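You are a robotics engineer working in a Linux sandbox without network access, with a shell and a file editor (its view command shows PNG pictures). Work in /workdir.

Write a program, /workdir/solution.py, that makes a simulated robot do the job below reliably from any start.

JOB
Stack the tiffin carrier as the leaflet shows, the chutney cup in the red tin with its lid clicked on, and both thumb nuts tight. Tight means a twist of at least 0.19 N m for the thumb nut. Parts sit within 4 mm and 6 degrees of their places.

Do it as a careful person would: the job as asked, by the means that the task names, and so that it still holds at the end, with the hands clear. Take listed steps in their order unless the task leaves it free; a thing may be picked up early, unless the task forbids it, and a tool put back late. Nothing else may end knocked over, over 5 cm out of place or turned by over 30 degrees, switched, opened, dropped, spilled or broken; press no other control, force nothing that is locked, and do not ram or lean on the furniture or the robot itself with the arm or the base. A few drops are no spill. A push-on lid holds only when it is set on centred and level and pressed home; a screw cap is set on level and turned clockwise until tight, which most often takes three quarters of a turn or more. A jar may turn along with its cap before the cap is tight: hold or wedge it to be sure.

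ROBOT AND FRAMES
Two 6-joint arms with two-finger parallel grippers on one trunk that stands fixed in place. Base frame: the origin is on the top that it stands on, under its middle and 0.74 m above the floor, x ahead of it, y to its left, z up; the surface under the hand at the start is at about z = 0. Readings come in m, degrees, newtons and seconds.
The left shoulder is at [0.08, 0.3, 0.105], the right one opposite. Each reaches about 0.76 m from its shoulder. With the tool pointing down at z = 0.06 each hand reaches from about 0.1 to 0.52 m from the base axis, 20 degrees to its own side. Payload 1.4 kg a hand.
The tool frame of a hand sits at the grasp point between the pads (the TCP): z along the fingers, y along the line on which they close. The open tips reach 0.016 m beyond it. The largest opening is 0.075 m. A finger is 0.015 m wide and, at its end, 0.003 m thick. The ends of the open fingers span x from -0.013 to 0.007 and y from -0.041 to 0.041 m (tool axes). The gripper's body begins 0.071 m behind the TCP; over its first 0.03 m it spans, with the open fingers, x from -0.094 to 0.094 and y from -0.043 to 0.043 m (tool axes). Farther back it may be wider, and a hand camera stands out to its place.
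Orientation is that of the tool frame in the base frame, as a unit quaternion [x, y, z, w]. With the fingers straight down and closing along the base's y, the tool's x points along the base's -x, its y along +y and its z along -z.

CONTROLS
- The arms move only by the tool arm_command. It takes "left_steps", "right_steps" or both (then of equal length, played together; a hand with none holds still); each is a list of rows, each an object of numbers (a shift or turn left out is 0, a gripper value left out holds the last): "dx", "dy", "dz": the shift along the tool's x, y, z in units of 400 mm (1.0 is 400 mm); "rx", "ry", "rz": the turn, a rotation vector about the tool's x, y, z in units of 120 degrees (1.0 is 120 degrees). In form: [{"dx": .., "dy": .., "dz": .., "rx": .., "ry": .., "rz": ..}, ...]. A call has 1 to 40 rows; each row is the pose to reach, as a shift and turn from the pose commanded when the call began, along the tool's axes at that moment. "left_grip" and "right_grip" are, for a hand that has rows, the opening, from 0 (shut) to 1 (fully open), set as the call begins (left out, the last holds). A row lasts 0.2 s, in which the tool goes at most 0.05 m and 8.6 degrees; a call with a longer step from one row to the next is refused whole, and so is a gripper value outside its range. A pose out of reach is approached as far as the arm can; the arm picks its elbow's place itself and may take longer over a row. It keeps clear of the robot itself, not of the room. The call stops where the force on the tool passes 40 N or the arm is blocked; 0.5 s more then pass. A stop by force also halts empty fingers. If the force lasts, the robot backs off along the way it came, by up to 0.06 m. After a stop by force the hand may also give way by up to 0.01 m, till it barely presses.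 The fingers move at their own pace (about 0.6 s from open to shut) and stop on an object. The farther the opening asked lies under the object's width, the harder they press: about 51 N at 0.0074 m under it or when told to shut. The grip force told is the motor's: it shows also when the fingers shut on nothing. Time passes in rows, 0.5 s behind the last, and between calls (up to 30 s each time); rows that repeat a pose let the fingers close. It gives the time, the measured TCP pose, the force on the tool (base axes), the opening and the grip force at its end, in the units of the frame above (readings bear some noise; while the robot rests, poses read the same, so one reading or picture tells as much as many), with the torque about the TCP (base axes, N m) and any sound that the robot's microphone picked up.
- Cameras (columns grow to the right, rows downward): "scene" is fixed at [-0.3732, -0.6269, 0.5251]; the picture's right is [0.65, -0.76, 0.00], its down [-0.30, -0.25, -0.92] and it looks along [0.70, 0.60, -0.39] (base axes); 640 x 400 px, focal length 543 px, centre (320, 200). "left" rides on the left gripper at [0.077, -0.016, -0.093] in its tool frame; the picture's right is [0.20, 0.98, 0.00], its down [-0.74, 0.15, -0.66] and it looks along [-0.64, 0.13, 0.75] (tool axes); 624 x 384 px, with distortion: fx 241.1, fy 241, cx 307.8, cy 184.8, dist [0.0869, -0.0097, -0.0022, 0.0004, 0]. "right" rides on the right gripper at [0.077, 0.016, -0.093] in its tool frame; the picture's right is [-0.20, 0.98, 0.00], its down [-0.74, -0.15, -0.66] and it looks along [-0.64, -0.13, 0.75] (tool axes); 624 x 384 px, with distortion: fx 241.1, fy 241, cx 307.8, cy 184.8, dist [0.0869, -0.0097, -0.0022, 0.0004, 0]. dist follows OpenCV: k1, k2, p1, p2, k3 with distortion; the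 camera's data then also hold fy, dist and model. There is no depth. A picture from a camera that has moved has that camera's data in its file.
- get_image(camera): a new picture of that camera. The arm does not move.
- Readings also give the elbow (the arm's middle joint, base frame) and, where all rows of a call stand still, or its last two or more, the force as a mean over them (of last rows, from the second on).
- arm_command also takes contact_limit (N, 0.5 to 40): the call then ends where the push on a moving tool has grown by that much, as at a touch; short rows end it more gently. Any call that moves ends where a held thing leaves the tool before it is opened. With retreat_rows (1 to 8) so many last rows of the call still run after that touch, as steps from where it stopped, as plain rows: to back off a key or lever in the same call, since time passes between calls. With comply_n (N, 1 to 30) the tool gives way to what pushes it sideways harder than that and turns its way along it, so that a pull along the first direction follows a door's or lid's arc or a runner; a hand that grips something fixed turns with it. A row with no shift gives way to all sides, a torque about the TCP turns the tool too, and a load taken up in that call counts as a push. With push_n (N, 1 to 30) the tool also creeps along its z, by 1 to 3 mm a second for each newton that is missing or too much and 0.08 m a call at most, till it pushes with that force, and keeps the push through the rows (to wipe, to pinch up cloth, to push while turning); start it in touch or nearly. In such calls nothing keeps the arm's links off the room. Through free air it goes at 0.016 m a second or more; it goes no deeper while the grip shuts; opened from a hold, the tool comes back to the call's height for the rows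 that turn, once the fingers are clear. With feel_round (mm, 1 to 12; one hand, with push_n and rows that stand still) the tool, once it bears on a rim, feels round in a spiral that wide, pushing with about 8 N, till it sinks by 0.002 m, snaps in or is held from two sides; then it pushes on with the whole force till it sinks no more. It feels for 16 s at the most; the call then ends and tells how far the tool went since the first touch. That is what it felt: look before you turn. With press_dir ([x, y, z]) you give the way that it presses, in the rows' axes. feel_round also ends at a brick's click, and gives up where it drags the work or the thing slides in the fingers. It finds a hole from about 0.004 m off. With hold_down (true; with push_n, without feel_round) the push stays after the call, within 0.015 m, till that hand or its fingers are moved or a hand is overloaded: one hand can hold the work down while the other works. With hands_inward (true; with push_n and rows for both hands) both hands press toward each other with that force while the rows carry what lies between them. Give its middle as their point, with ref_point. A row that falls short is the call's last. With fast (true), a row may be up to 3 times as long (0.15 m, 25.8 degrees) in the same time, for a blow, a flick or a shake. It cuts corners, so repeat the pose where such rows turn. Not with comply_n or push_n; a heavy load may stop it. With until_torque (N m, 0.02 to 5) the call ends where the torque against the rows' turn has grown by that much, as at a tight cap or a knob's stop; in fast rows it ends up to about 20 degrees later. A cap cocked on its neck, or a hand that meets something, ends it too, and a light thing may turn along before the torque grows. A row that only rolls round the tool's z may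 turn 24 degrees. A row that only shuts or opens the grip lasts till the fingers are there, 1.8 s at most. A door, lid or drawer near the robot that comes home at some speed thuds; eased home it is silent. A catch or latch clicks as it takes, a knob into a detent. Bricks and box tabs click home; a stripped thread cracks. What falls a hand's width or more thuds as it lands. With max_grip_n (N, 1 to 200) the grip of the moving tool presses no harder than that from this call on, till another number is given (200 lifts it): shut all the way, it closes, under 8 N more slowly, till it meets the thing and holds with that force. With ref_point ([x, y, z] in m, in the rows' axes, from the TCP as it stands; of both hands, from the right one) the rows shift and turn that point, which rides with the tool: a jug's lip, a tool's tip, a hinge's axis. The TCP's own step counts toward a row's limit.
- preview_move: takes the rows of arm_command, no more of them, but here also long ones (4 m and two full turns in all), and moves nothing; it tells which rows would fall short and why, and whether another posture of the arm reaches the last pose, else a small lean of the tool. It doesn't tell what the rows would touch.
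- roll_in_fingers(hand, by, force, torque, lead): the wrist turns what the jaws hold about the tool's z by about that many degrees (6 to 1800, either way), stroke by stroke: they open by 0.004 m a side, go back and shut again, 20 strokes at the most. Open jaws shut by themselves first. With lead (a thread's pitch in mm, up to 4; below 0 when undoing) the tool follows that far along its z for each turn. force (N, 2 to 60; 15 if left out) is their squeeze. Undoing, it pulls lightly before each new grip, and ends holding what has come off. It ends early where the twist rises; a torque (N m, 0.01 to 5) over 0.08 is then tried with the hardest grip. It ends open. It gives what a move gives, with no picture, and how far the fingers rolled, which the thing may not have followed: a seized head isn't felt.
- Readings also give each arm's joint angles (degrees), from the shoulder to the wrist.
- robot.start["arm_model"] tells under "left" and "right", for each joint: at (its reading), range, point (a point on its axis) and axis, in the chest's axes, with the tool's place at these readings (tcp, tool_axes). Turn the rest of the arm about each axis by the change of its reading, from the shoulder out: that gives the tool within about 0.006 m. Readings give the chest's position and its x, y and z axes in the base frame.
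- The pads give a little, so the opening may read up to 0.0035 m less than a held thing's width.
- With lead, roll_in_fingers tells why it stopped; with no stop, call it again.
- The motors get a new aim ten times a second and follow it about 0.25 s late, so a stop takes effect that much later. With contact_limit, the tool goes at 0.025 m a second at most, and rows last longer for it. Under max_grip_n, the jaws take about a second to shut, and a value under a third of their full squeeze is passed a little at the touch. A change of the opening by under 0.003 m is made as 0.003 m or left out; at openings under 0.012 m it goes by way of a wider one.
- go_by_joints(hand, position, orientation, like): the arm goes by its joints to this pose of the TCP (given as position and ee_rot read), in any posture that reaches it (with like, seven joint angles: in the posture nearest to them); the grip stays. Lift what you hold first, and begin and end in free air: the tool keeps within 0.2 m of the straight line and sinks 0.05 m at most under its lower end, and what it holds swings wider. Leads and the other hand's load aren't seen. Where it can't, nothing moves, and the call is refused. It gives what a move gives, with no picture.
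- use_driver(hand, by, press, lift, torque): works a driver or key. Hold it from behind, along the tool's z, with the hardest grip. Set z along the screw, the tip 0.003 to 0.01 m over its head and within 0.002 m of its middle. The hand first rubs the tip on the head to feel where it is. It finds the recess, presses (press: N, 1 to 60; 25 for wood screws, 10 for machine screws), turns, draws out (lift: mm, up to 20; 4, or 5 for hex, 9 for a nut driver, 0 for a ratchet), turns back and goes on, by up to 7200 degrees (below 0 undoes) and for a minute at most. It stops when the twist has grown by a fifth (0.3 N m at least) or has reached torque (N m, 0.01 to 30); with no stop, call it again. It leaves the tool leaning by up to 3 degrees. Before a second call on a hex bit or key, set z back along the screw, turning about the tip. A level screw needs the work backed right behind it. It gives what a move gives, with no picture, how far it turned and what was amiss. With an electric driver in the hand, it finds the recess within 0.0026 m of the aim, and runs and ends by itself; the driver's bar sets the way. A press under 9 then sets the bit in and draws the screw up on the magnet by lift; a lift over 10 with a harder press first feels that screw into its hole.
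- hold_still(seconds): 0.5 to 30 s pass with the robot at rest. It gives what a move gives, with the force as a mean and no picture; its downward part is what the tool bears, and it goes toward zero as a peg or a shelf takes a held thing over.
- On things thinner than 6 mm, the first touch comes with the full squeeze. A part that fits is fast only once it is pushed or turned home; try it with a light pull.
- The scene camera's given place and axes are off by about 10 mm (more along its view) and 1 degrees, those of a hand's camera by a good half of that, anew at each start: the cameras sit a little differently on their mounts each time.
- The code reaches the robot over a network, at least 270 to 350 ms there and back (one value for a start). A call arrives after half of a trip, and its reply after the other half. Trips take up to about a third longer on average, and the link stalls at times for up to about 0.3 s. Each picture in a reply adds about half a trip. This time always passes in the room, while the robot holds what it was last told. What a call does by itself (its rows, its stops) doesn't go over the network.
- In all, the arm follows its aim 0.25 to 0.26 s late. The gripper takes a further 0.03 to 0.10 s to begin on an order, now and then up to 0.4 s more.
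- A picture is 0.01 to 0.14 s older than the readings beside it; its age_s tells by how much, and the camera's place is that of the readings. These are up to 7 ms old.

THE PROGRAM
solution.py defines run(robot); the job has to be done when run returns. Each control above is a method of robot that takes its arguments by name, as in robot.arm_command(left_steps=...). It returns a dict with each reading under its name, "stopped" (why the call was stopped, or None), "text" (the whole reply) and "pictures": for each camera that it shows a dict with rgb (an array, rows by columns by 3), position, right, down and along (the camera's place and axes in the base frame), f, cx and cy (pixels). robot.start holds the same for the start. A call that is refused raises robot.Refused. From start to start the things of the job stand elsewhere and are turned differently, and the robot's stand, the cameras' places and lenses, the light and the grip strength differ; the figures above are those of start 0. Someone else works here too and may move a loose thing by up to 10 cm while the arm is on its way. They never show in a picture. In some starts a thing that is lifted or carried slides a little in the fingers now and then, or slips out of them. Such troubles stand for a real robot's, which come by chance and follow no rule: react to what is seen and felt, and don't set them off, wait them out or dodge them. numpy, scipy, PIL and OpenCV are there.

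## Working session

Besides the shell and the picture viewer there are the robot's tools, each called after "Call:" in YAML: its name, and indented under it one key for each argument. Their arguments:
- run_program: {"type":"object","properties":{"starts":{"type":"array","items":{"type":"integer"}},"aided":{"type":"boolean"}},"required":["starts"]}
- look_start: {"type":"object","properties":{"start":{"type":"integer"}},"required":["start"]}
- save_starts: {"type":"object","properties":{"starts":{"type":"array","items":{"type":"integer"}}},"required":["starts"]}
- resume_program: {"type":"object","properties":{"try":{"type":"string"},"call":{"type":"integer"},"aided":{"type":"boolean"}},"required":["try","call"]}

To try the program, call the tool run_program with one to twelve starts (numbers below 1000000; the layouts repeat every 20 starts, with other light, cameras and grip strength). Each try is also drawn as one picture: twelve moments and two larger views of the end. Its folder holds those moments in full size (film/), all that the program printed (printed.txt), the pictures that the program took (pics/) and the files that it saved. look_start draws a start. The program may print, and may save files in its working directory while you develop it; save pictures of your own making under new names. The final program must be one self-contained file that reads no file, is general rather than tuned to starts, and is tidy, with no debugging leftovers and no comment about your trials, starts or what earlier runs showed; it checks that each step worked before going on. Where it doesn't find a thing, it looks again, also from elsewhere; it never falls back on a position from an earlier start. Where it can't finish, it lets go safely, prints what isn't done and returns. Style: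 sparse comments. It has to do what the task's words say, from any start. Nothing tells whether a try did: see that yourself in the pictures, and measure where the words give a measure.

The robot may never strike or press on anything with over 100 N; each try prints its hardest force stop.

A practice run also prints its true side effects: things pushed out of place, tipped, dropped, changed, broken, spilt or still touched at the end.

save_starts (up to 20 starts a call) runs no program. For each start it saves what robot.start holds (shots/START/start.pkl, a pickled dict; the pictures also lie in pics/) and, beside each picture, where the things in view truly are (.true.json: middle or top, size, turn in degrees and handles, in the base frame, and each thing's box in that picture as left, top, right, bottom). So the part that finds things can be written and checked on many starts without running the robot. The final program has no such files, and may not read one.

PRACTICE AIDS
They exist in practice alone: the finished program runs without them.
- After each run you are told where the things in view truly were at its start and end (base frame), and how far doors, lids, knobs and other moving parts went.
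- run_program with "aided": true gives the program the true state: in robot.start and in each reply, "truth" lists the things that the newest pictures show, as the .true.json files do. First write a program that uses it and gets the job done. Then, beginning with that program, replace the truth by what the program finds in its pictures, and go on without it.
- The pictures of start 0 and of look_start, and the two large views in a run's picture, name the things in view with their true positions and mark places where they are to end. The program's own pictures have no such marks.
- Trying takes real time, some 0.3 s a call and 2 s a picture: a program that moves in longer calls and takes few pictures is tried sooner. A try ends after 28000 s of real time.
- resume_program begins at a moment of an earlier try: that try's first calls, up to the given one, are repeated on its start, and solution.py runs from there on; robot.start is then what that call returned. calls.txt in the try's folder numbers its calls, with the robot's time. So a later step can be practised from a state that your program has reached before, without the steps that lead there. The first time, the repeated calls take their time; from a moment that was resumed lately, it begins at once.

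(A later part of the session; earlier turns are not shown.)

View /workdir/tmp/a.png

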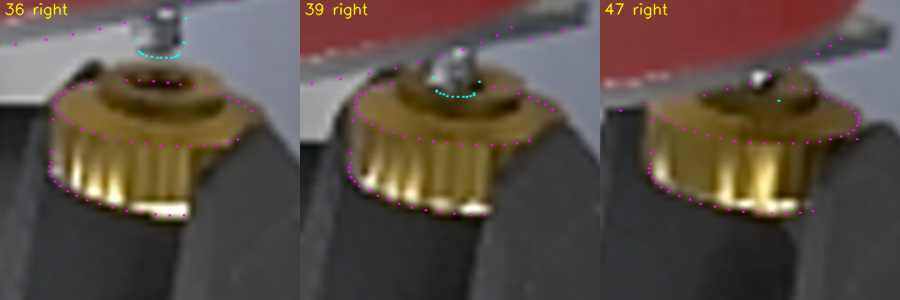

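```bash
cd /workdir && wc -l src/*.py && cat build.sh && cat src/kin.py src/shapes.py
```

```text
  260 src/arm.py
   77 src/dev.py
  325 src/job.py
  174 src/kin.py
  250 src/picture.py
   88 src/plan.py
  243 src/scene.py
   92 src/shapes.py
  134 src/things.py
  109 src/track.py
   23 src/x1.py
   24 src/x2.py
   28 src/x3.py
   74 src/x4.py
   64 src/x_base.py
 1965 total
cd /workdir/src; cat kin.py shapes.py things.py picture.py track.py scene.py arm.py plan.py job.py dev.py $@ > ../solution.py; python -c "import ast;ast.parse(open('/workdir/solution.py').read())"
import os
import time
from contextlib import suppress

os.environ.setdefault("OMP_NUM_THREADS", "1")

import cv2
import numpy as np
from scipy import ndimage, sparse, spatial
from scipy.spatial.transform import Rotation

cv2.setNumThreads(1)

SIDES = ("left", "right")
SIGN = {"left": 1.0, "right": -1.0}
UP = np.array([0.0, 0.0, 1.0])
rad, deg, norm, inv = np.radians, np.degrees, np.linalg.norm, np.linalg.inv


# ---------------------------------------------------------------- poses

def pose(rot=None, at=None):
    T = np.eye(4)
    if rot is not None:
        T[:3, :3] = rot
    if at is not None:
        T[:3, 3] = at
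    return T


def shift(x, y, z):
    T = np.zeros(np.broadcast(x, y, z).shape + (4, 4)) + np.eye(4)
    T[..., 0, 3], T[..., 1, 3], T[..., 2, 3] = x, y, z
    return T


def turn(axis, angle):
    i, j = ((1, 2), (2, 0), (0, 1))["xyz".index(axis)]
    c, s = np.cos(rad(angle)), np.sin(rad(angle))
    T = np.zeros(np.shape(angle) + (4, 4)) + np.eye(4)
    T[..., i, i], T[..., i, j], T[..., j, i], T[..., j, j] = c, -s, s, c
    return T


def apply(T, points):
    return np.asarray(points) @ T[..., :3, :3].swapaxes(-1, -2) + (T[:3, 3] if T.ndim == 2 else T[..., None, :3, 3])


def twist(v):
    return pose(cv2.Rodrigues(np.array(v[3:6], float))[0], v[:3])


def untwist(T):
    return np.r_[T[:3, 3], Rotation.from_matrix(T[:3, :3]).as_rotvec()]


def adjoint(T):
    R = T[:3, :3]
    return np.block([[R, np.cross(T[:3, 3], R.T).T], [np.zeros((3, 3)), R]])


def spread_of(across, up, tilt, yaw):
    """Standard deviations of a pose, from millimetres and degrees."""
    return np.r_[across / 1000, across / 1000, up / 1000, rad([tilt, tilt, yaw])]


def blend(A, B, t):
    return A @ twist(untwist(inv(A) @ B) * t)


def gap(A, B):
    v = untwist(inv(A) @ B)
    return norm(v[:3]), deg(norm(v[3:]))


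def wrap(angle, period=360.0):
    return (angle + period / 2) % period - period / 2


def yaw_of(T):
    return deg(np.arctan2(T[1, 0], T[0, 0]))


def tilt_of(T):
    return deg(np.arccos(np.clip(T[2, 2], -1, 1)))


def standing(x, y, z, yaw=0.0):
    return shift(x, y, z) @ turn("z", yaw)


def unit(v):
    return np.asarray(v, float) / norm(v)


def raised(T, by):
    return shift(0, 0, by) @ T


def leaning(lean):
    """Fingers down, leaning toward x about the line on which they close."""
    return turn("y", 180 - lean)


# ---------------------------------------------------------------- arm kinematics

UPPER_ARM, FOREARM, WRIST = 0.264, (-0.06, 0.0, 0.245), 0.074
WRIST_TO_TCP = np.array([0.044, 0.0, 0.166])
JOINT_LOW = np.array([-148.0, -88.0, 2.0, -88.0, -88.0, -118.0])
JOINT_HIGH = np.array([148.0, 118.0, 175.0, 88.0, 88.0, 118.0])


def arm_root(side):
    return np.array([0.06, 0.3 * SIGN[side], 0.105])


def links(side, q):
    shoulder = shift(*arm_root(side)) @ turn("z", q[..., 0]) @ shift(0.02, 0, 0) @ turn("y", q[..., 1])
    elbow = shoulder @ shift(0, 0, UPPER_ARM) @ turn("y", q[..., 2])
    pitch = elbow @ shift(*FOREARM) @ turn("y", q[..., 3])
    wrist = pitch @ shift(0, 0, WRIST) @ turn("x", q[..., 4])
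    return shoulder, elbow, pitch, wrist, wrist @ turn("z", q[..., 5]) @ shift(*WRIST_TO_TCP)


def forward(side, q):
    return links(side, q)[-1]


def inverse(side, T):
    """Joint angles of one tool pose or of a stack of them; NaN where out of reach."""
    R = T[..., :3, :3]
    w = T[..., :3, 3] - R @ WRIST_TO_TCP - arm_root(side)
    q0 = np.arctan2(w[..., 1], w[..., 0])
    c, s = np.cos(q0)[..., None], np.sin(q0)[..., None]
    out, across, up = c * R[..., 0, :] + s * R[..., 1, :], c * R[..., 1, :] - s * R[..., 0, :], R[..., 2, :]
    q4 = -np.arcsin(np.clip(across[..., 2], -1, 1))
    q5 = np.arctan2(across[..., 0], across[..., 1])
    pitch = np.arctan2(out[..., 2], up[..., 2]) % (2 * np.pi)
    x = np.hypot(w[..., 0], w[..., 1]) - 0.02 - WRIST * np.sin(pitch)
    z = w[..., 2] - WRIST * np.cos(pitch)
    fore = norm(FOREARM)
    cosine = (x * x + z * z - UPPER_ARM ** 2 - fore ** 2) / (2 * UPPER_ARM * fore)
    bend = np.arccos(np.where(np.abs(cosine) <= 1, cosine, np.nan))
    q1 = np.arctan2(x, z) - np.arctan2(fore * np.sin(bend), UPPER_ARM + fore * np.cos(bend))
    q2 = bend - np.arctan2(FOREARM[0], FOREARM[2])
    return deg(np.stack([q0, q1, q2, pitch - q1 - q2, q4, q5], -1))


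def joint_rates(side, q):
    """The twist of the tool, in its own frame, for a radian of each joint."""
    back = inv(forward(side, q))
    return np.array([untwist(back @ T) for T in forward(side, q + deg(1e-5) * np.eye(6))]).T / 1e-5


def burden(side, q):
    """The torque of the arm's own weight on each joint."""
    chain, torque = links(side, q), np.zeros(q.shape)
    masses = zip(chain, ((0, 0, 0.13), (-0.03, 0, 0.12), (0, 0, 0.05), (0, 0, 0.06)), (15, 10, 4.4, 8.8))
    for i, (link, middle, weight) in enumerate(masses):
        for j in range(i + 1):
            arm, axis = link @ (*middle, 1) - chain[j][..., 3], chain[j][..., int(j < 3)]
            torque[..., j + 1] += weight * (arm[..., 0] * axis[..., 1] - arm[..., 1] * axis[..., 0])
    return torque


def joint_margin(q):
    room = np.minimum(q - JOINT_LOW, JOINT_HIGH - q)
    room[..., 2] = np.minimum(room[..., 2], q[..., 2] - 25)
    return np.nan_to_num(room.min(-1), nan=-90.0)


def read_pose(side, reading):
    return pose(Rotation.from_quat(reading[side + "_ee_rot"]).as_matrix(), reading[side + "_position"])


# ---------------------------------------------------------------- shapes

class Shape:
    """Solids in a thing's own frame, and points on the edges that they can show."""

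    def __init__(self):
        self.tubes, self.hulls, self.flanks = [], [], []
        self.points, self.tangents, self.weights = np.zeros((0, 3)), np.zeros((0, 3)), np.zeros(0)
        self.colour, self.spots, self.tinted, self.hides_itself = None, np.zeros((0, 3)), False, True

    def add(self, points, tangents, weight):
        self.points = np.r_[self.points, points]
        self.tangents = np.r_[self.tangents, tangents]
        self.weights = np.r_[self.weights, np.full(len(points), weight)]

    def ring(self, radius, z, at=np.eye(4), weight=1.0):
        n = int(np.clip(radius * 3600, 24, 110))
        a = (np.arange(n) + 0.5) * 2 * np.pi / n
        c, s = np.cos(a), np.sin(a)
        self.add(apply(at, np.c_[radius * c, radius * s, np.full(n, z)]),
                 np.c_[-s, c, 0 * a] @ at[:3, :3].T * (2 * np.pi * radius / n), weight)

    def path(self, corners):
        corners = np.array(corners, float)
        for a, b in zip(corners, corners[1:]):
            n = max(2, int(norm(b - a) / 0.0028))
            self.add(a + np.outer((np.arange(n) + 0.5) / n, b - a), np.tile((b - a) / n, (n, 1)), 1.0)

    def paint(self, colour, *circles):
        a = np.arange(24) * np.pi / 12
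        self.colour = colour
        self.spots = np.concatenate([np.c_[r * np.cos(a), r * np.sin(a), np.full(24, z)] for r, z in circles])

    def tube(self, outer, inner, low, high, at=np.eye(4), flank=1.0):
        self.tubes.append((inv(at), outer, inner, low, high))
        if flank:
            n = max(2, int((high - low) / 0.0035))
            self.flanks.append((at, outer, low + (np.arange(n) + 0.5) * (high - low) / n, (high - low) / n, flank))

    def hull(self, corners):
        self.hulls.append(spatial.ConvexHull(corners).equations)

    def block(self, low, high):
        self.hull([(x, y, z) for x in (low[0], high[0]) for y in (low[1], high[1]) for z in (low[2], high[2])])

    def outline(self, eye):
        """Edge points, their tangents and weights as seen from eye, hidden ones included."""
        points, tangents, weights = [self.points], [self.tangents], [self.weights]
        for at, radius, heights, step, weight in self.flanks:
            e = apply(inv(at), eye)
            distance = np.hypot(e[0], e[1])
            if distance < 1.05 * radius:
                continue
            for a in np.arctan2(e[1], e[0]) + np.arccos(radius / distance) * np.array([-1, 1]):
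                foot = apply(at, (radius * np.cos(a), radius * np.sin(a), 0))
                points.append(foot + np.outer(heights, at[:3, 2]))
                tangents.append(np.tile(at[:3, 2] * step, (len(heights), 1)))
                weights.append(np.full(len(heights), weight))
        return np.concatenate(points), np.concatenate(tangents), np.concatenate(weights)

    def hides(self, points, eye, grow=-0.0003):
        """Which of the points the solids hide from eye."""
        hidden = np.zeros(len(points), bool)
        with np.errstate(divide="ignore", invalid="ignore"):
            for back, outer, inner, low, high in self.tubes:
                p = apply(back, points)
                d = apply(back, eye) - p
                ta, tb = (low - grow - p[:, 2]) / d[:, 2], (high + grow - p[:, 2]) / d[:, 2]
                t0, t1 = np.maximum(np.minimum(ta, tb), 0), np.minimum(np.maximum(ta, tb), 1)
                a, b, c = (d[:, :2] ** 2).sum(1), (p[:, :2] * d[:, :2]).sum(1), (p[:, :2] ** 2).sum(1)
                near, first, last = (a * t * t + 2 * b * t + c for t in (np.clip(-b / a, t0, t1), t0, t1))
                hidden |= ((t0 < t1) & (near < (outer + grow) ** 2)
                           & (np.maximum(first, last) > (inner - grow) ** 2 * (inner > 0)))
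            for planes in self.hulls:
                over = points @ planes[:, :3].T + planes[:, 3] - grow
                rate = (eye - points) @ planes[:, :3].T
                t = -over / rate
                hidden |= (np.where(rate < 0, t, 0).max(1).clip(0) < np.where(rate >= 0, t, 1).min(1).clip(None, 1))
        return hidden


    def distance(self, points):
        distance = np.full(len(points), np.inf)
        for back, outer, inner, low, high in self.tubes:
            x, y, z = apply(back, points).T
            across = np.hypot(x, y)
            across, along = np.maximum(across - outer, inner - across), np.maximum(z - high, low - z)
            distance = np.minimum(distance, np.hypot(across.clip(0), along.clip(0)))
        for planes in self.hulls:
            distance = np.minimum(distance, (points @ planes[:, :3].T + planes[:, 3]).max(1))
        return distance
```

```bash
cd /workdir && cat src/things.py src/picture.py src/track.py
```

```text
# ---------------------------------------------------------------- the parts

ROD, ROD_RADIUS, ROD_TOP = 0.066, 0.003, 0.213
EARS = (shift(-ROD, 0, 0), shift(ROD, 0, 0))
TRAY = 0.004
TIN_RADIUS, TIN_HEIGHT, TIN_PITCH, TIN_FLOOR, TIN_EYE = 0.0539, 0.048, 0.042, 0.0095, 0.0344
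CUP_RADIUS, CUP_HEIGHT = 0.022, 0.024
CAP_RADIUS, CAP_HEIGHT = 0.0252, 0.010
NUT_RADIUS, NUT_HEIGHT = 0.0127, 0.0143

# hue from, hue to, least and greatest saturation
COLOURS = {"green": (68, 175, 0.15, 1), "blue": (190, 275, 0.15, 1), "yellow": (28, 68, 0.4, 1),
           "red": (-30, 20, 0.35, 1), "orange": (14, 48, 0.5, 1), "brass": (26, 64, 0.42, 1), "steel": (-180, 360, 0, 0.33)}


def tin_shape(colour):
    shape = Shape()
    shape.tube(0.0545, 0.0527, 0.0065, TIN_HEIGHT)
    shape.tube(0.0527, 0, 0.0065, TIN_FLOOR, flank=0)
    shape.tube(0.0495, 0, 0, 0.0065, flank=0)
    shape.ring(0.0527, TIN_HEIGHT)
    shape.ring(0.055, TIN_HEIGHT)
    shape.ring(0.0526, 0.0464, weight=0.3)
    shape.ring(0.0544, 0.0065, weight=0.4)
    shape.ring(0.0495, 0, weight=0.3)
    shape.ring(0.0526, TIN_FLOOR, weight=0.2)
    for ear in EARS:
        shape.tube(0.0083, 0.0047, TIN_EYE, 0.0403, ear)
        for radius, z in ((0.0083, 0.0403), (0.0047, 0.0403), (0.0083, TIN_EYE), (0.0055, TIN_EYE)):
            shape.ring(radius, z, ear)
    if colour == "red":
        shape.tube(0.0273, 0.0231, 0.001, 0.0146, flank=0)
        shape.ring(0.0273, 0.0146, weight=0.6)
        shape.ring(0.0231, 0.0146, weight=0.6)
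    shape.paint(colour, (TIN_RADIUS, TIN_HEIGHT), (0.0545, 0.038), (0.0545, 0.028))
    shape.tinted = True
    return shape


def frame_shape():
    shape = Shape()
    shape.tube(0.0575, 0.055, 0, 0.0083)
    shape.ring(0.0572, 0.0083)
    shape.ring(0.0572, 0, weight=0.5)
    for ear, s in zip(EARS, (-1, 1)):
        shape.tube(0.0029, 0, 0.004, ROD_TOP, ear)
        shape.ring(0.0024, ROD_TOP, ear)
        shape.path([(s * x, y, 0.004) for x, y in ((0.059, -0.0114), (0.0777, -0.0114), (0.0777, 0.0114), (0.059, 0.0114))])
    shape.paint("steel", (0.02, 0.004), (0.04, 0.004))
    return shape


def lid_shape():
    shape = Shape()
    shape.tube(0.0553, 0, 0.005, 0.0086, flank=0)
    shape.ring(0.0553, 0.0086)
    shape.tube(0.0105, 0, 0.0086, 0.0234)
    shape.ring(0.0105, 0.0234)
    shape.ring(0.0105, 0.0086)
    for ear in EARS:
        shape.tube(0.0084, 0.0042, 0.006, 0.0251, ear, 0.5)
        shape.ring(0.0084, 0.0251, ear)
        shape.ring(0.0042, 0.0251, ear)
        shape.ring(0.0084, 0.006, ear, 0.3)
    shape.paint("steel", (0.025, 0.009), (0.045, 0.009))
    return shape


def handle_shape():
    shape = Shape()
    shape.block((-0.078, -0.0108, 0), (0.078, 0.0108, 0.004))
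    shape.path([(0.078 * a, 0.0108 * b, 0.004) for a, b in ((1, 1), (1, -1), (-1, -1), (-1, 1), (1, 1))])
    grip = shift(0, 0, 0.034) @ turn("y", 90)
    shape.tube(0.0067, 0, -0.0188, 0.0188, grip)
    for ear, s in zip(EARS, (-1, 1)):
        shape.ring(0.004, 0.004, ear)
        shape.ring(0.0067, s * 0.0188, grip)
        shape.tube(0.002, 0, 0.004, 0.03, shift(s * 0.0265, 0, 0))
    shape.colour = "steel"
    shape.spots = np.array([(x, y, 0.004) for x in np.linspace(-0.055, 0.055, 12) for y in (-0.005, 0.005)])
    return shape


def cup_shape():
    shape = Shape()
    shape.tube(0.0218, 0.021, 0, CUP_HEIGHT)
    shape.ring(0.0218, CUP_HEIGHT)
    shape.ring(0.0214, 0, weight=0.3)
    shape.paint("steel", (0.006, CUP_HEIGHT), (0.015, CUP_HEIGHT))
    return shape


def cap_shape():
    shape = Shape()
    shape.tube(CAP_RADIUS, 0, 0, CAP_HEIGHT)
    shape.ring(CAP_RADIUS, CAP_HEIGHT)
    shape.ring(CAP_RADIUS, 0)
    shape.paint("orange", (0.008, CAP_HEIGHT), (0.02, CAP_HEIGHT))
    return shape


def nut_shape():
    shape = Shape()
    shape.tube(NUT_RADIUS, 0, 0.004, NUT_HEIGHT)
    shape.ring(NUT_RADIUS, NUT_HEIGHT)
    shape.ring(NUT_RADIUS, 0.004, weight=0.6)
    shape.ring(0.003, NUT_HEIGHT)
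    shape.paint("brass", (0.008, NUT_HEIGHT))
    return shape


def hand_shape(side, opening):
    shape = Shape()
    for s in (-1, 1):
        def finger(*corners):
            return [(x / 1000, s * (y / 1000 + opening / 2), z / 1000) for x, y, z in corners]

        knuckle = [(6.5, 0, -15), (6.5, 6.2, -15), (-29, 0, -15), (-29, 6.2, -15)]
        shape.hull(finger((6.5, 0, 15), (6.5, 1.5, 15), (-7, 0, 11), (-7, 1.5, 11), *knuckle))
        shape.hull(finger((6.5, 3, -66), (6.5, 23.5, -52), (6.5, 23.5, -66), (-75, 3, -66), (-75, 23.5, -66), *knuckle))
        if s == -SIGN[side]:
            shape.path(finger((5.9, 1, 16), (6.4, 6.2, -15), (6.4, 23.2, -55.8), (6.4, 23.3, -63.4), (5.2, 3.7, -62.4)))
            inner = (-49.7, 1.3, -39)
        else:
            shape.path(finger((5.9, 1, 16), (6.4, 6.2, -15), (5.9, 21.8, -50.6), (4.6, 23.3, -66)))
            inner = (-51.3, 2.2, -36.9)
        if opening > 0.06:
            shape.path(finger((3.3, -0.5, 13), (-6.8, -1.05, 9.9), inner))
    shape.block((-0.094, -0.05, -0.1), (0.0065, 0.05, -0.064))
    shape.tube(0.03, 0, -0.24, -0.1, shift(-0.044, 0, 0), flank=0)
    shape.hides_itself = False
    return shape


# ---------------------------------------------------------------- pictures

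BINS = 8
WORTH = 20
ELITE = 24
RANDOM = np.random.default_rng(0)


def camera_pose(data):
    return pose(Rotation.from_matrix(np.c_[data["right"], data["down"], data["along"]]).as_matrix(), data["position"])


def bin_of(normals):
    return np.round(np.arctan2(normals[:, 1], normals[:, 0]) / np.pi * BINS).astype(int) % BINS


class Edges:
    """The edges of an image, by direction."""

    def __init__(self, tone, grain=None):
        self.slope = [cv2.Scharr(tone, cv2.CV_32F, dx, 1 - dx, scale=1 / 32) for dx in (1, 0)]
        self.grain = grain or max(0.35, float(np.median(np.sqrt((self.slope[0] ** 2).sum(2)))))
        gx, gy = self.slope
        xx, xy, yy = (gx * gx).sum(2), (gx * gy).sum(2), (gy * gy).sum(2)
        self.ridges, self.maps = [], {}
        for a in np.arange(BINS) * np.pi / BINS:
            c, s = float(np.cos(a)), float(np.sin(a))
            power = np.maximum(3.5 * (c * c * xx + 2 * c * s * xy + s * s * yy) - 2.5 * (xx + yy), 0)
            crest = power > 0.6 * cv2.dilate(power, np.ones((3, 3), np.uint8))
            self.ridges.append((100 * self.belief(np.sqrt(power)) * crest).astype(np.uint8))
        self.ridges = np.array(self.ridges)

    def belief(self, strength):
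        return strength ** 2 / (strength ** 2 + (4 * self.grain) ** 2)

    def near(self, reach):
        """For each direction, how much likelier (%) than by chance an edge lies within reach of each pixel."""
        if reach not in self.maps:
            layers = []
            for ridge in self.ridges:
                wide = cv2.dilate(ridge, np.ones((reach | 1,) * 2, np.uint8)).astype(np.float32)
                wide = cv2.GaussianBlur(wide, (0, 0), 0.2 + 0.35 * reach)
                layers.append(wide - 0.8 * cv2.blur(wide, (4 * reach + 13,) * 2))
            self.maps[reach] = np.array(layers).astype(np.int8)
            self.maps[reach][:, (0, -1)] = self.maps[reach][:, :, (0, -1)] = 0
        return self.maps[reach]

    def support(self, pixels, normals, reach):
        maps = self.near(reach)
        u, v = (np.clip(pixels[..., i] + 0.5, 0, maps.shape[2 - i] - 1).astype(np.int32) for i in (0, 1))
        return maps[bin_of(normals), v, u] / np.float32(100)

    def nearest(self, pixels, normals, spread):
        """Like offsets, but coarse, and for many sets of points at once."""
        steps = (np.linspace(-2, 2, 11) * spread).astype(np.float32)
        rows, columns = self.ridges.shape[1:]
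        u, v = (np.clip(pixels[..., i, None] + (0.5 + normals[:, i, None] * steps).astype(np.float32), 0, size - 1).astype(np.int32)
                for i, size in enumerate((columns, rows)))
        votes = self.ridges.take((bin_of(normals)[:, None].astype(np.int32) * rows + v) * columns + u) * (np.exp(-0.5 * (steps / spread) ** 2) / 100)
        votes *= votes
        return votes @ steps / (votes.sum(-1) + 1e-6), np.sqrt(votes.max(-1))

    def offsets(self, pixels, normals, spread):
        """For each point, the way along its normal to the likeliest edge, and the trust in that edge."""
        reach = int(np.ceil(2.5 * spread)) + 2
        steps = np.arange(-reach, reach + 0.1, 0.5)
        gx, gy = (sample(g, pixels[:, None] + steps[:, None] * normals[:, None]) for g in self.slope)
        nx, ny = (normals[:, None, i:i + 1].astype(np.float32) for i in (0, 1))
        s = np.sqrt(np.maximum(((gx * nx + gy * ny) ** 2 - 1.5 * (gy * nx - gx * ny) ** 2).sum(2), 0))
        s = ndimage.gaussian_filter1d(s, 0.8, axis=1)
        a, b, c = s[:, :-2], s[:, 1:-1], s[:, 2:]
        peak = (b > a) & (b >= c)
        at = steps[1:-1] + np.where(peak, 0.25 * (a - c) / np.minimum(a - 2 * b + c, -1e-6), 0)
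        vote = peak * self.belief(b) * (b / (s.max(1, keepdims=True) + 1e-6)) ** 0.5 * np.exp(-0.5 * (at / spread) ** 2)
        best = np.arange(len(vote)), vote.argmax(1)
        return at[best], vote[best]


def sample(image, pixels):
    pixels = pixels.astype(np.float32)
    return cv2.remap(image, pixels[..., 0], pixels[..., 1], cv2.INTER_LINEAR, borderMode=cv2.BORDER_REPLICATE)


class Lens:
    def __init__(self, data):
        self.size = np.array(np.shape(data["rgb"])[1::-1])
        self.focal = float(data["f"]), float(data.get("fy", data["f"]))
        self.centre = float(data["cx"]), float(data["cy"])
        self.dist = [float(k) for k in data.get("dist", np.zeros(5))]

    def project(self, points):
        z = np.maximum(points[..., 2], 1e-3)
        x, y = np.clip(points[..., 0] / z, -2.2, 2.2), np.clip(points[..., 1] / z, -2.2, 2.2)
        k1, k2, p1, p2, k3 = self.dist
        r = x * x + y * y
        radial = 1 + r * (k1 + r * (k2 + r * k3))
        u = x * radial + 2 * p1 * x * y + p2 * (r + 2 * x * x)
        v = y * radial + p1 * (r + 2 * y * y) + 2 * p2 * x * y
        return np.stack([u * self.focal[0] + self.centre[0], v * self.focal[1] + self.centre[1]], -1)

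    def shows(self, points, border=4):
        pixels = self.project(points)
        return (points[..., 2] > 0.015) & ((pixels > border) & (pixels < self.size - 1 - border)).all(-1)


class Picture(Lens):
    def __init__(self, data):
        super().__init__(data)
        self.rgb = cv2.GaussianBlur(np.asarray(data["rgb"], np.float32), (0, 0), 0.7)
        self.tone = 60 * np.log1p(self.rgb / 40)
        self.edges = Edges(self.tone)
        self.blinded = cv2.erode((self.rgb.min(2) > 245).astype(np.uint8), np.ones((7, 7), np.uint8))

    def visible(self, points, shape, C, others):
        """Which points of a shape at C (camera frame) are in plain view."""
        seen = self.shows(apply(C, points))
        u, v = self.project(apply(C, points[seen])).astype(int).T
        seen[seen] = self.blinded[v, u] == 0
        if shape.hides_itself:
            seen[seen] = ~shape.hides(points[seen], inv(C)[:3, 3])
        for other, D in others:
            seen[seen] = ~other.hides(apply(inv(D) @ C, points[seen]), inv(D)[:3, 3], 0.001)
        return seen

    def trace(self, shape, C, others, beyond=0.0):
        """The shape's visible edge points, with their normals in the picture and their weights."""
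        points, tangents, weights = shape.outline(inv(C)[:3, 3])
        seen = norm(points[:, :2], axis=1) >= beyond
        seen[seen] = self.visible(points[seen], shape, C, others)
        points = points[seen]
        along = self.project(apply(C, points + tangents[seen])) - self.project(apply(C, points))
        length = norm(along, axis=1) + 1e-9
        return points, np.c_[-along[:, 1], along[:, 0]] / length[:, None], weights[seen] * np.minimum(length / 4, 1)

    def motion(self, points, normals, C):
        """How far the points move along their normals as C is twisted."""
        pixels = self.project(apply(C, points))
        J = np.stack([((self.project(apply(C, points + e * 1e-5)) - pixels) * normals).sum(1) for e in np.eye(3)], 1) / 1e-5
        return pixels, np.c_[J, np.cross(points, J)]

    def colour_match(self, shape, C, others):
        spots = shape.spots[self.visible(shape.spots, shape, C, others)]
        if len(spots) < 4:
            return 0.0
        colours = sample(self.rgb, self.project(apply(C, spots))[None])
        if shape.tinted:
            colours = np.average(colours, 1, np.ptp(colours[0], axis=1) ** 2 + 1)[None].astype(np.float32)
        hue, saturation, value = cv2.cvtColor(colours, cv2.COLOR_RGB2HSV)[0].T
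        first, last, least, most = COLOURS[shape.colour]
        least = least * np.interp(value, (225, 255), (1, 0.5))
        return float(np.mean(((hue - first) % 360 < last - first) & (saturation >= least) & (saturation <= most)))

    def plan_view(self, z):
        """The edges of the plane at height z, seen from above on the table's grid."""
        points = apply(inv(self.camera), np.dstack([GRID, np.full(GRID.shape[:2], z)])).astype(np.float32)
        usable = self.shows(points) & (norm(points, axis=2) < 0.62)
        return Edges(sample(self.tone, self.project(points)), self.edges.grain).near(3) * usable


CELL = 0.002
GRID = np.dstack(np.meshgrid(np.arange(0.0, 0.68, CELL), np.arange(-0.76, 0.76, CELL)))


class Match:
    """A shape fitted to a picture, starting at C, whose twist has the covariance cov."""

    def __init__(self, picture, shape, C, cov, others, reach=np.inf, hops=2):
        self.picture, self.shape, self.start, self.others = picture, shape, C, others
        self.twist, self.amount, self.quality, self.contrast, self.colour, self.surprise = np.zeros(6), 0, 0, 0, 0, 0
        self.prior = np.linalg.inv(cov)
        if self.retrace() and self.search(np.linalg.cholesky(cov), reach, hops):
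            self.refine()

    def pose(self):
        return self.start @ twist(self.twist)

    def score(self):
        return (self.quality - 0.4) * self.amount - 0.5 * self.surprise

    def evidence(self):
        return (self.contrast - 0.36) * np.sqrt(self.amount) * (self.amount > 8)

    def retrace(self):
        self.points, self.normals, self.weights = self.picture.trace(self.shape, self.pose(), self.others)
        self.amount = self.weights.sum()
        return self.amount > 4

    def pixels_at(self, twists, points):
        R = self.start[:3, :3] @ Rotation.from_rotvec(twists[:, 3:]).as_matrix()
        return self.picture.project((points @ R.transpose(0, 2, 1) + apply(self.start, twists[:, :3])[:, None]).astype(np.float32))

    def ranked(self, tries, root, level):
        every = len(self.points) // (150 if level > 1 else 300) + 1
        support = self.picture.edges.support(self.pixels_at(tries @ root.T, self.points[::every]), self.normals[::every], level)
        return tries[np.argsort((tries ** 2).sum(1) * (1 if level > 1 else 0.5) - every * support @ self.weights[::every])]

    def snap(self, tries, root):
        """Pull each of the tries onto the edges next to it."""
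        every = len(self.points) // 150 + 1
        points, normals, weights = self.points[::every], self.normals[::every], self.weights[::every] * every
        J = self.picture.motion(points, normals, self.pose())[1] @ root
        for spread in (4, 3, 2, 1.3, 1):
            offset, trust = self.picture.edges.nearest(self.pixels_at(tries @ root.T, points), normals, spread)
            weighted = (trust * weights / spread ** 2)[..., None] * J
            pull = (weighted * offset[..., None]).sum(1) - tries
            tries = tries + np.linalg.solve(weighted.swapaxes(1, 2) @ J + np.eye(6), pull[..., None])[..., 0]
        return tries

    def search(self, root, reach, hops):
        """Random search on coarse edge maps, then hops from one close fit to the next."""
        J = self.picture.motion(self.points, self.normals, self.start)[1] @ root
        power, axes = np.linalg.eigh(J.T @ (J * self.weights[:, None]) / self.amount)
        pixels, root = np.sqrt(np.maximum(power, 1e-9)), root @ axes
        spread = widest = np.minimum(1.3, reach / pixels)
        best = np.zeros((1, 6))
        for level in (12, 6, 3):
            if np.prod(np.maximum(1, 6 * spread * pixels / level)) > 800 or level == 3:
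                count = int(np.clip(40 * np.prod(np.maximum(1, 3 * spread * pixels / level)), 200, 2500))
                tries = best[RANDOM.integers(len(best), size=count)] + RANDOM.normal(size=(count, 6)) * spread
                best = self.ranked(np.r_[best, tries], root, level)[:ELITE]
                self.twist, spread = root @ best[0], np.minimum(np.minimum(spread, 0.6), 0.4 * level / pixels)
                if not self.retrace():
                    return False
        spin = inv(root)[:, 5] * norm(root[5]) * np.isinf(reach)
        for _ in range(hops):
            best = self.ranked(np.r_[best[:1], self.snap(best, root)], root, 1)
            self.twist = root @ best[0]
            if not self.retrace():
                return False
            steps = RANDOM.normal(size=(ELITE, 6)) * np.minimum(widest, 4 / pixels) * RANDOM.uniform(0.3, 1, (ELITE, 1))
            best = best[0] + np.r_[[np.zeros(6)], steps, np.outer(np.linspace(-3, 3, 12) + RANDOM.normal() * 0.2, spin)]
        return True

    def refine(self):
        for spread in (2.0, 1.5, 1.2, 1.0, 1.0):
            pixels, J = self.picture.motion(self.points, self.normals, self.pose())
            offset, trust = self.picture.edges.offsets(pixels, self.normals, spread)
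            weighted = J * (trust * self.weights / (1 + trust @ self.weights / WORTH))[:, None]
            self.info = weighted.T @ J
            self.pull = weighted.T @ offset + self.info @ self.twist
            self.twist = np.linalg.solve(self.info + self.prior, self.pull)
            if spread == 1.5 and not self.retrace():
                return
        self.quality = float(trust @ self.weights / self.amount)
        self.contrast = float(self.picture.edges.support(pixels, self.normals, 3) @ self.weights / self.amount)
        self.surprise = float(self.twist @ self.prior @ self.twist)
        if self.shape.colour:
            self.colour = self.picture.colour_match(self.shape, self.pose(), self.others)


# ---------------------------------------------------------------- tracking

class Node:
    """An estimated pose; local is relative to the parent, or to the base if there is none."""

    def __init__(self, tracker, parent, local, spread):
        self.tracker, self.parent, self.local = tracker, parent, local
        self.slots = tracker.enrol(self, spread)

    def pose(self):
        return self.parent.pose() @ self.local if self.parent else self.local

    def jacobian(self):
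        G = np.eye(len(self.tracker.cov))[self.slots]
        return G + adjoint(inv(self.local)) @ self.parent.jacobian() if self.parent else G

    def correct(self, step):
        self.local = self.local @ twist(step)

    def seen_from(self, other):
        if other is None:
            return self.pose(), self.jacobian()
        C = inv(other.pose()) @ self.pose()
        return C, self.jacobian() - adjoint(inv(C)) @ other.jacobian()

    def loosen(self, spread, keep=1.0):
        cov = self.tracker.cov
        cov[self.slots] *= np.reshape(keep, (-1, 1))
        cov[:, self.slots] *= keep
        cov[self.slots, self.slots] += np.diag(spread ** 2)

    def reset(self, parent, local, spread):
        self.parent, self.local = parent, local
        self.loosen(spread, keep=0.0)

    def attach(self, parent):
        A = np.eye(len(self.tracker.cov))
        local, A[self.slots] = self.seen_from(parent)
        self.parent, self.local, self.tracker.cov = parent, local, A @ self.tracker.cov @ A.T


class Linkage(Node):
    """The true pose of a tool: read joint angles plus their errors, and the sag of the joints."""

    def __init__(self, tracker, side, q):
        self.tracker, self.side, self.q, self.first = tracker, side, q, q
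        self.errors = np.array([0, -1.25, 0.8, 0.2, 0, 0, 0, 0, 0.0008, 0.1, 0.6])
        self.slots = tracker.enrol(self, np.array([0.45, 0.45, 0.45, 2.4, 1.7, 2.4, 0.0013, 0.0013, 0.0013, 0.05, 0.15]))
        self.correct(0)

    def bend(self, q):
        return self.errors[:6] + burden(self.side, q) * self.errors[[9, 9, 9, 10, 10, 10]]

    def correct(self, step):
        self.errors = self.errors + step
        moved = forward(self.side, self.first + self.bend(self.first)) - forward(self.side, self.first)
        self.base = shift(*(self.errors[6:9] - moved[:3, 3]))
        self.move_to(self.q)

    def move_to(self, q):
        self.q, self.true, self.slopes = q, self.base @ forward(self.side, q + self.bend(q)), None

    def pose(self):
        return self.true

    def jacobian(self):
        if self.slopes is None:
            back, slopes = inv(self.true), np.zeros((6, len(self.tracker.cov)))
            for i, step in enumerate(np.eye(len(self.errors)) * 1e-5):
                self.correct(step)
                slopes[:, self.slots.start + i] = untwist(back @ self.true) / 1e-5
                self.errors = self.errors - step
            self.correct(0)
            self.slopes = slopes
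        return self.slopes


class Tracker:
    """One Kalman filter over the errors of both arms and cameras and the poses of all things."""

    def __init__(self):
        self.cov, self.nodes = np.zeros((0, 0)), []

    def enrol(self, node, spread):
        self.nodes.append(node)
        self.cov = np.diag(np.r_[np.diag(self.cov), spread ** 2])
        return slice(len(self.cov) - len(spread), len(self.cov))

    def absorb(self, G, info, pull):
        link = self.cov @ G.T
        gain = link @ np.linalg.inv(np.eye(len(G)) + info @ G @ link)
        self.cov = self.cov - gain @ info @ link.T
        self.cov = (self.cov + self.cov.T) / 2
        for node in self.nodes:
            node.correct(gain[node.slots] @ pull)

    def absorb_match(self, G, match, floor):
        """No match is trusted beyond floor, a spread about the middle of its points, and less in its distance."""
        middle = np.average(match.points, 0, match.weights)
        root = np.c_[adjoint(shift(*middle)) * floor, np.r_[0.008 * (middle - inv(match.start)[:3, 3]), 0, 0, 0]]
        soften = inv(np.eye(6) + match.info @ root @ root.T)
        self.absorb(G, soften @ match.info, soften @ match.pull)

    def assume(self, node, other, local, spread):
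        """Take in that node lies at local in the frame of other."""
        C, G = node.seen_from(other)
        self.absorb(G, np.diag(spread ** -2), untwist(inv(C) @ local) / spread ** 2)
```

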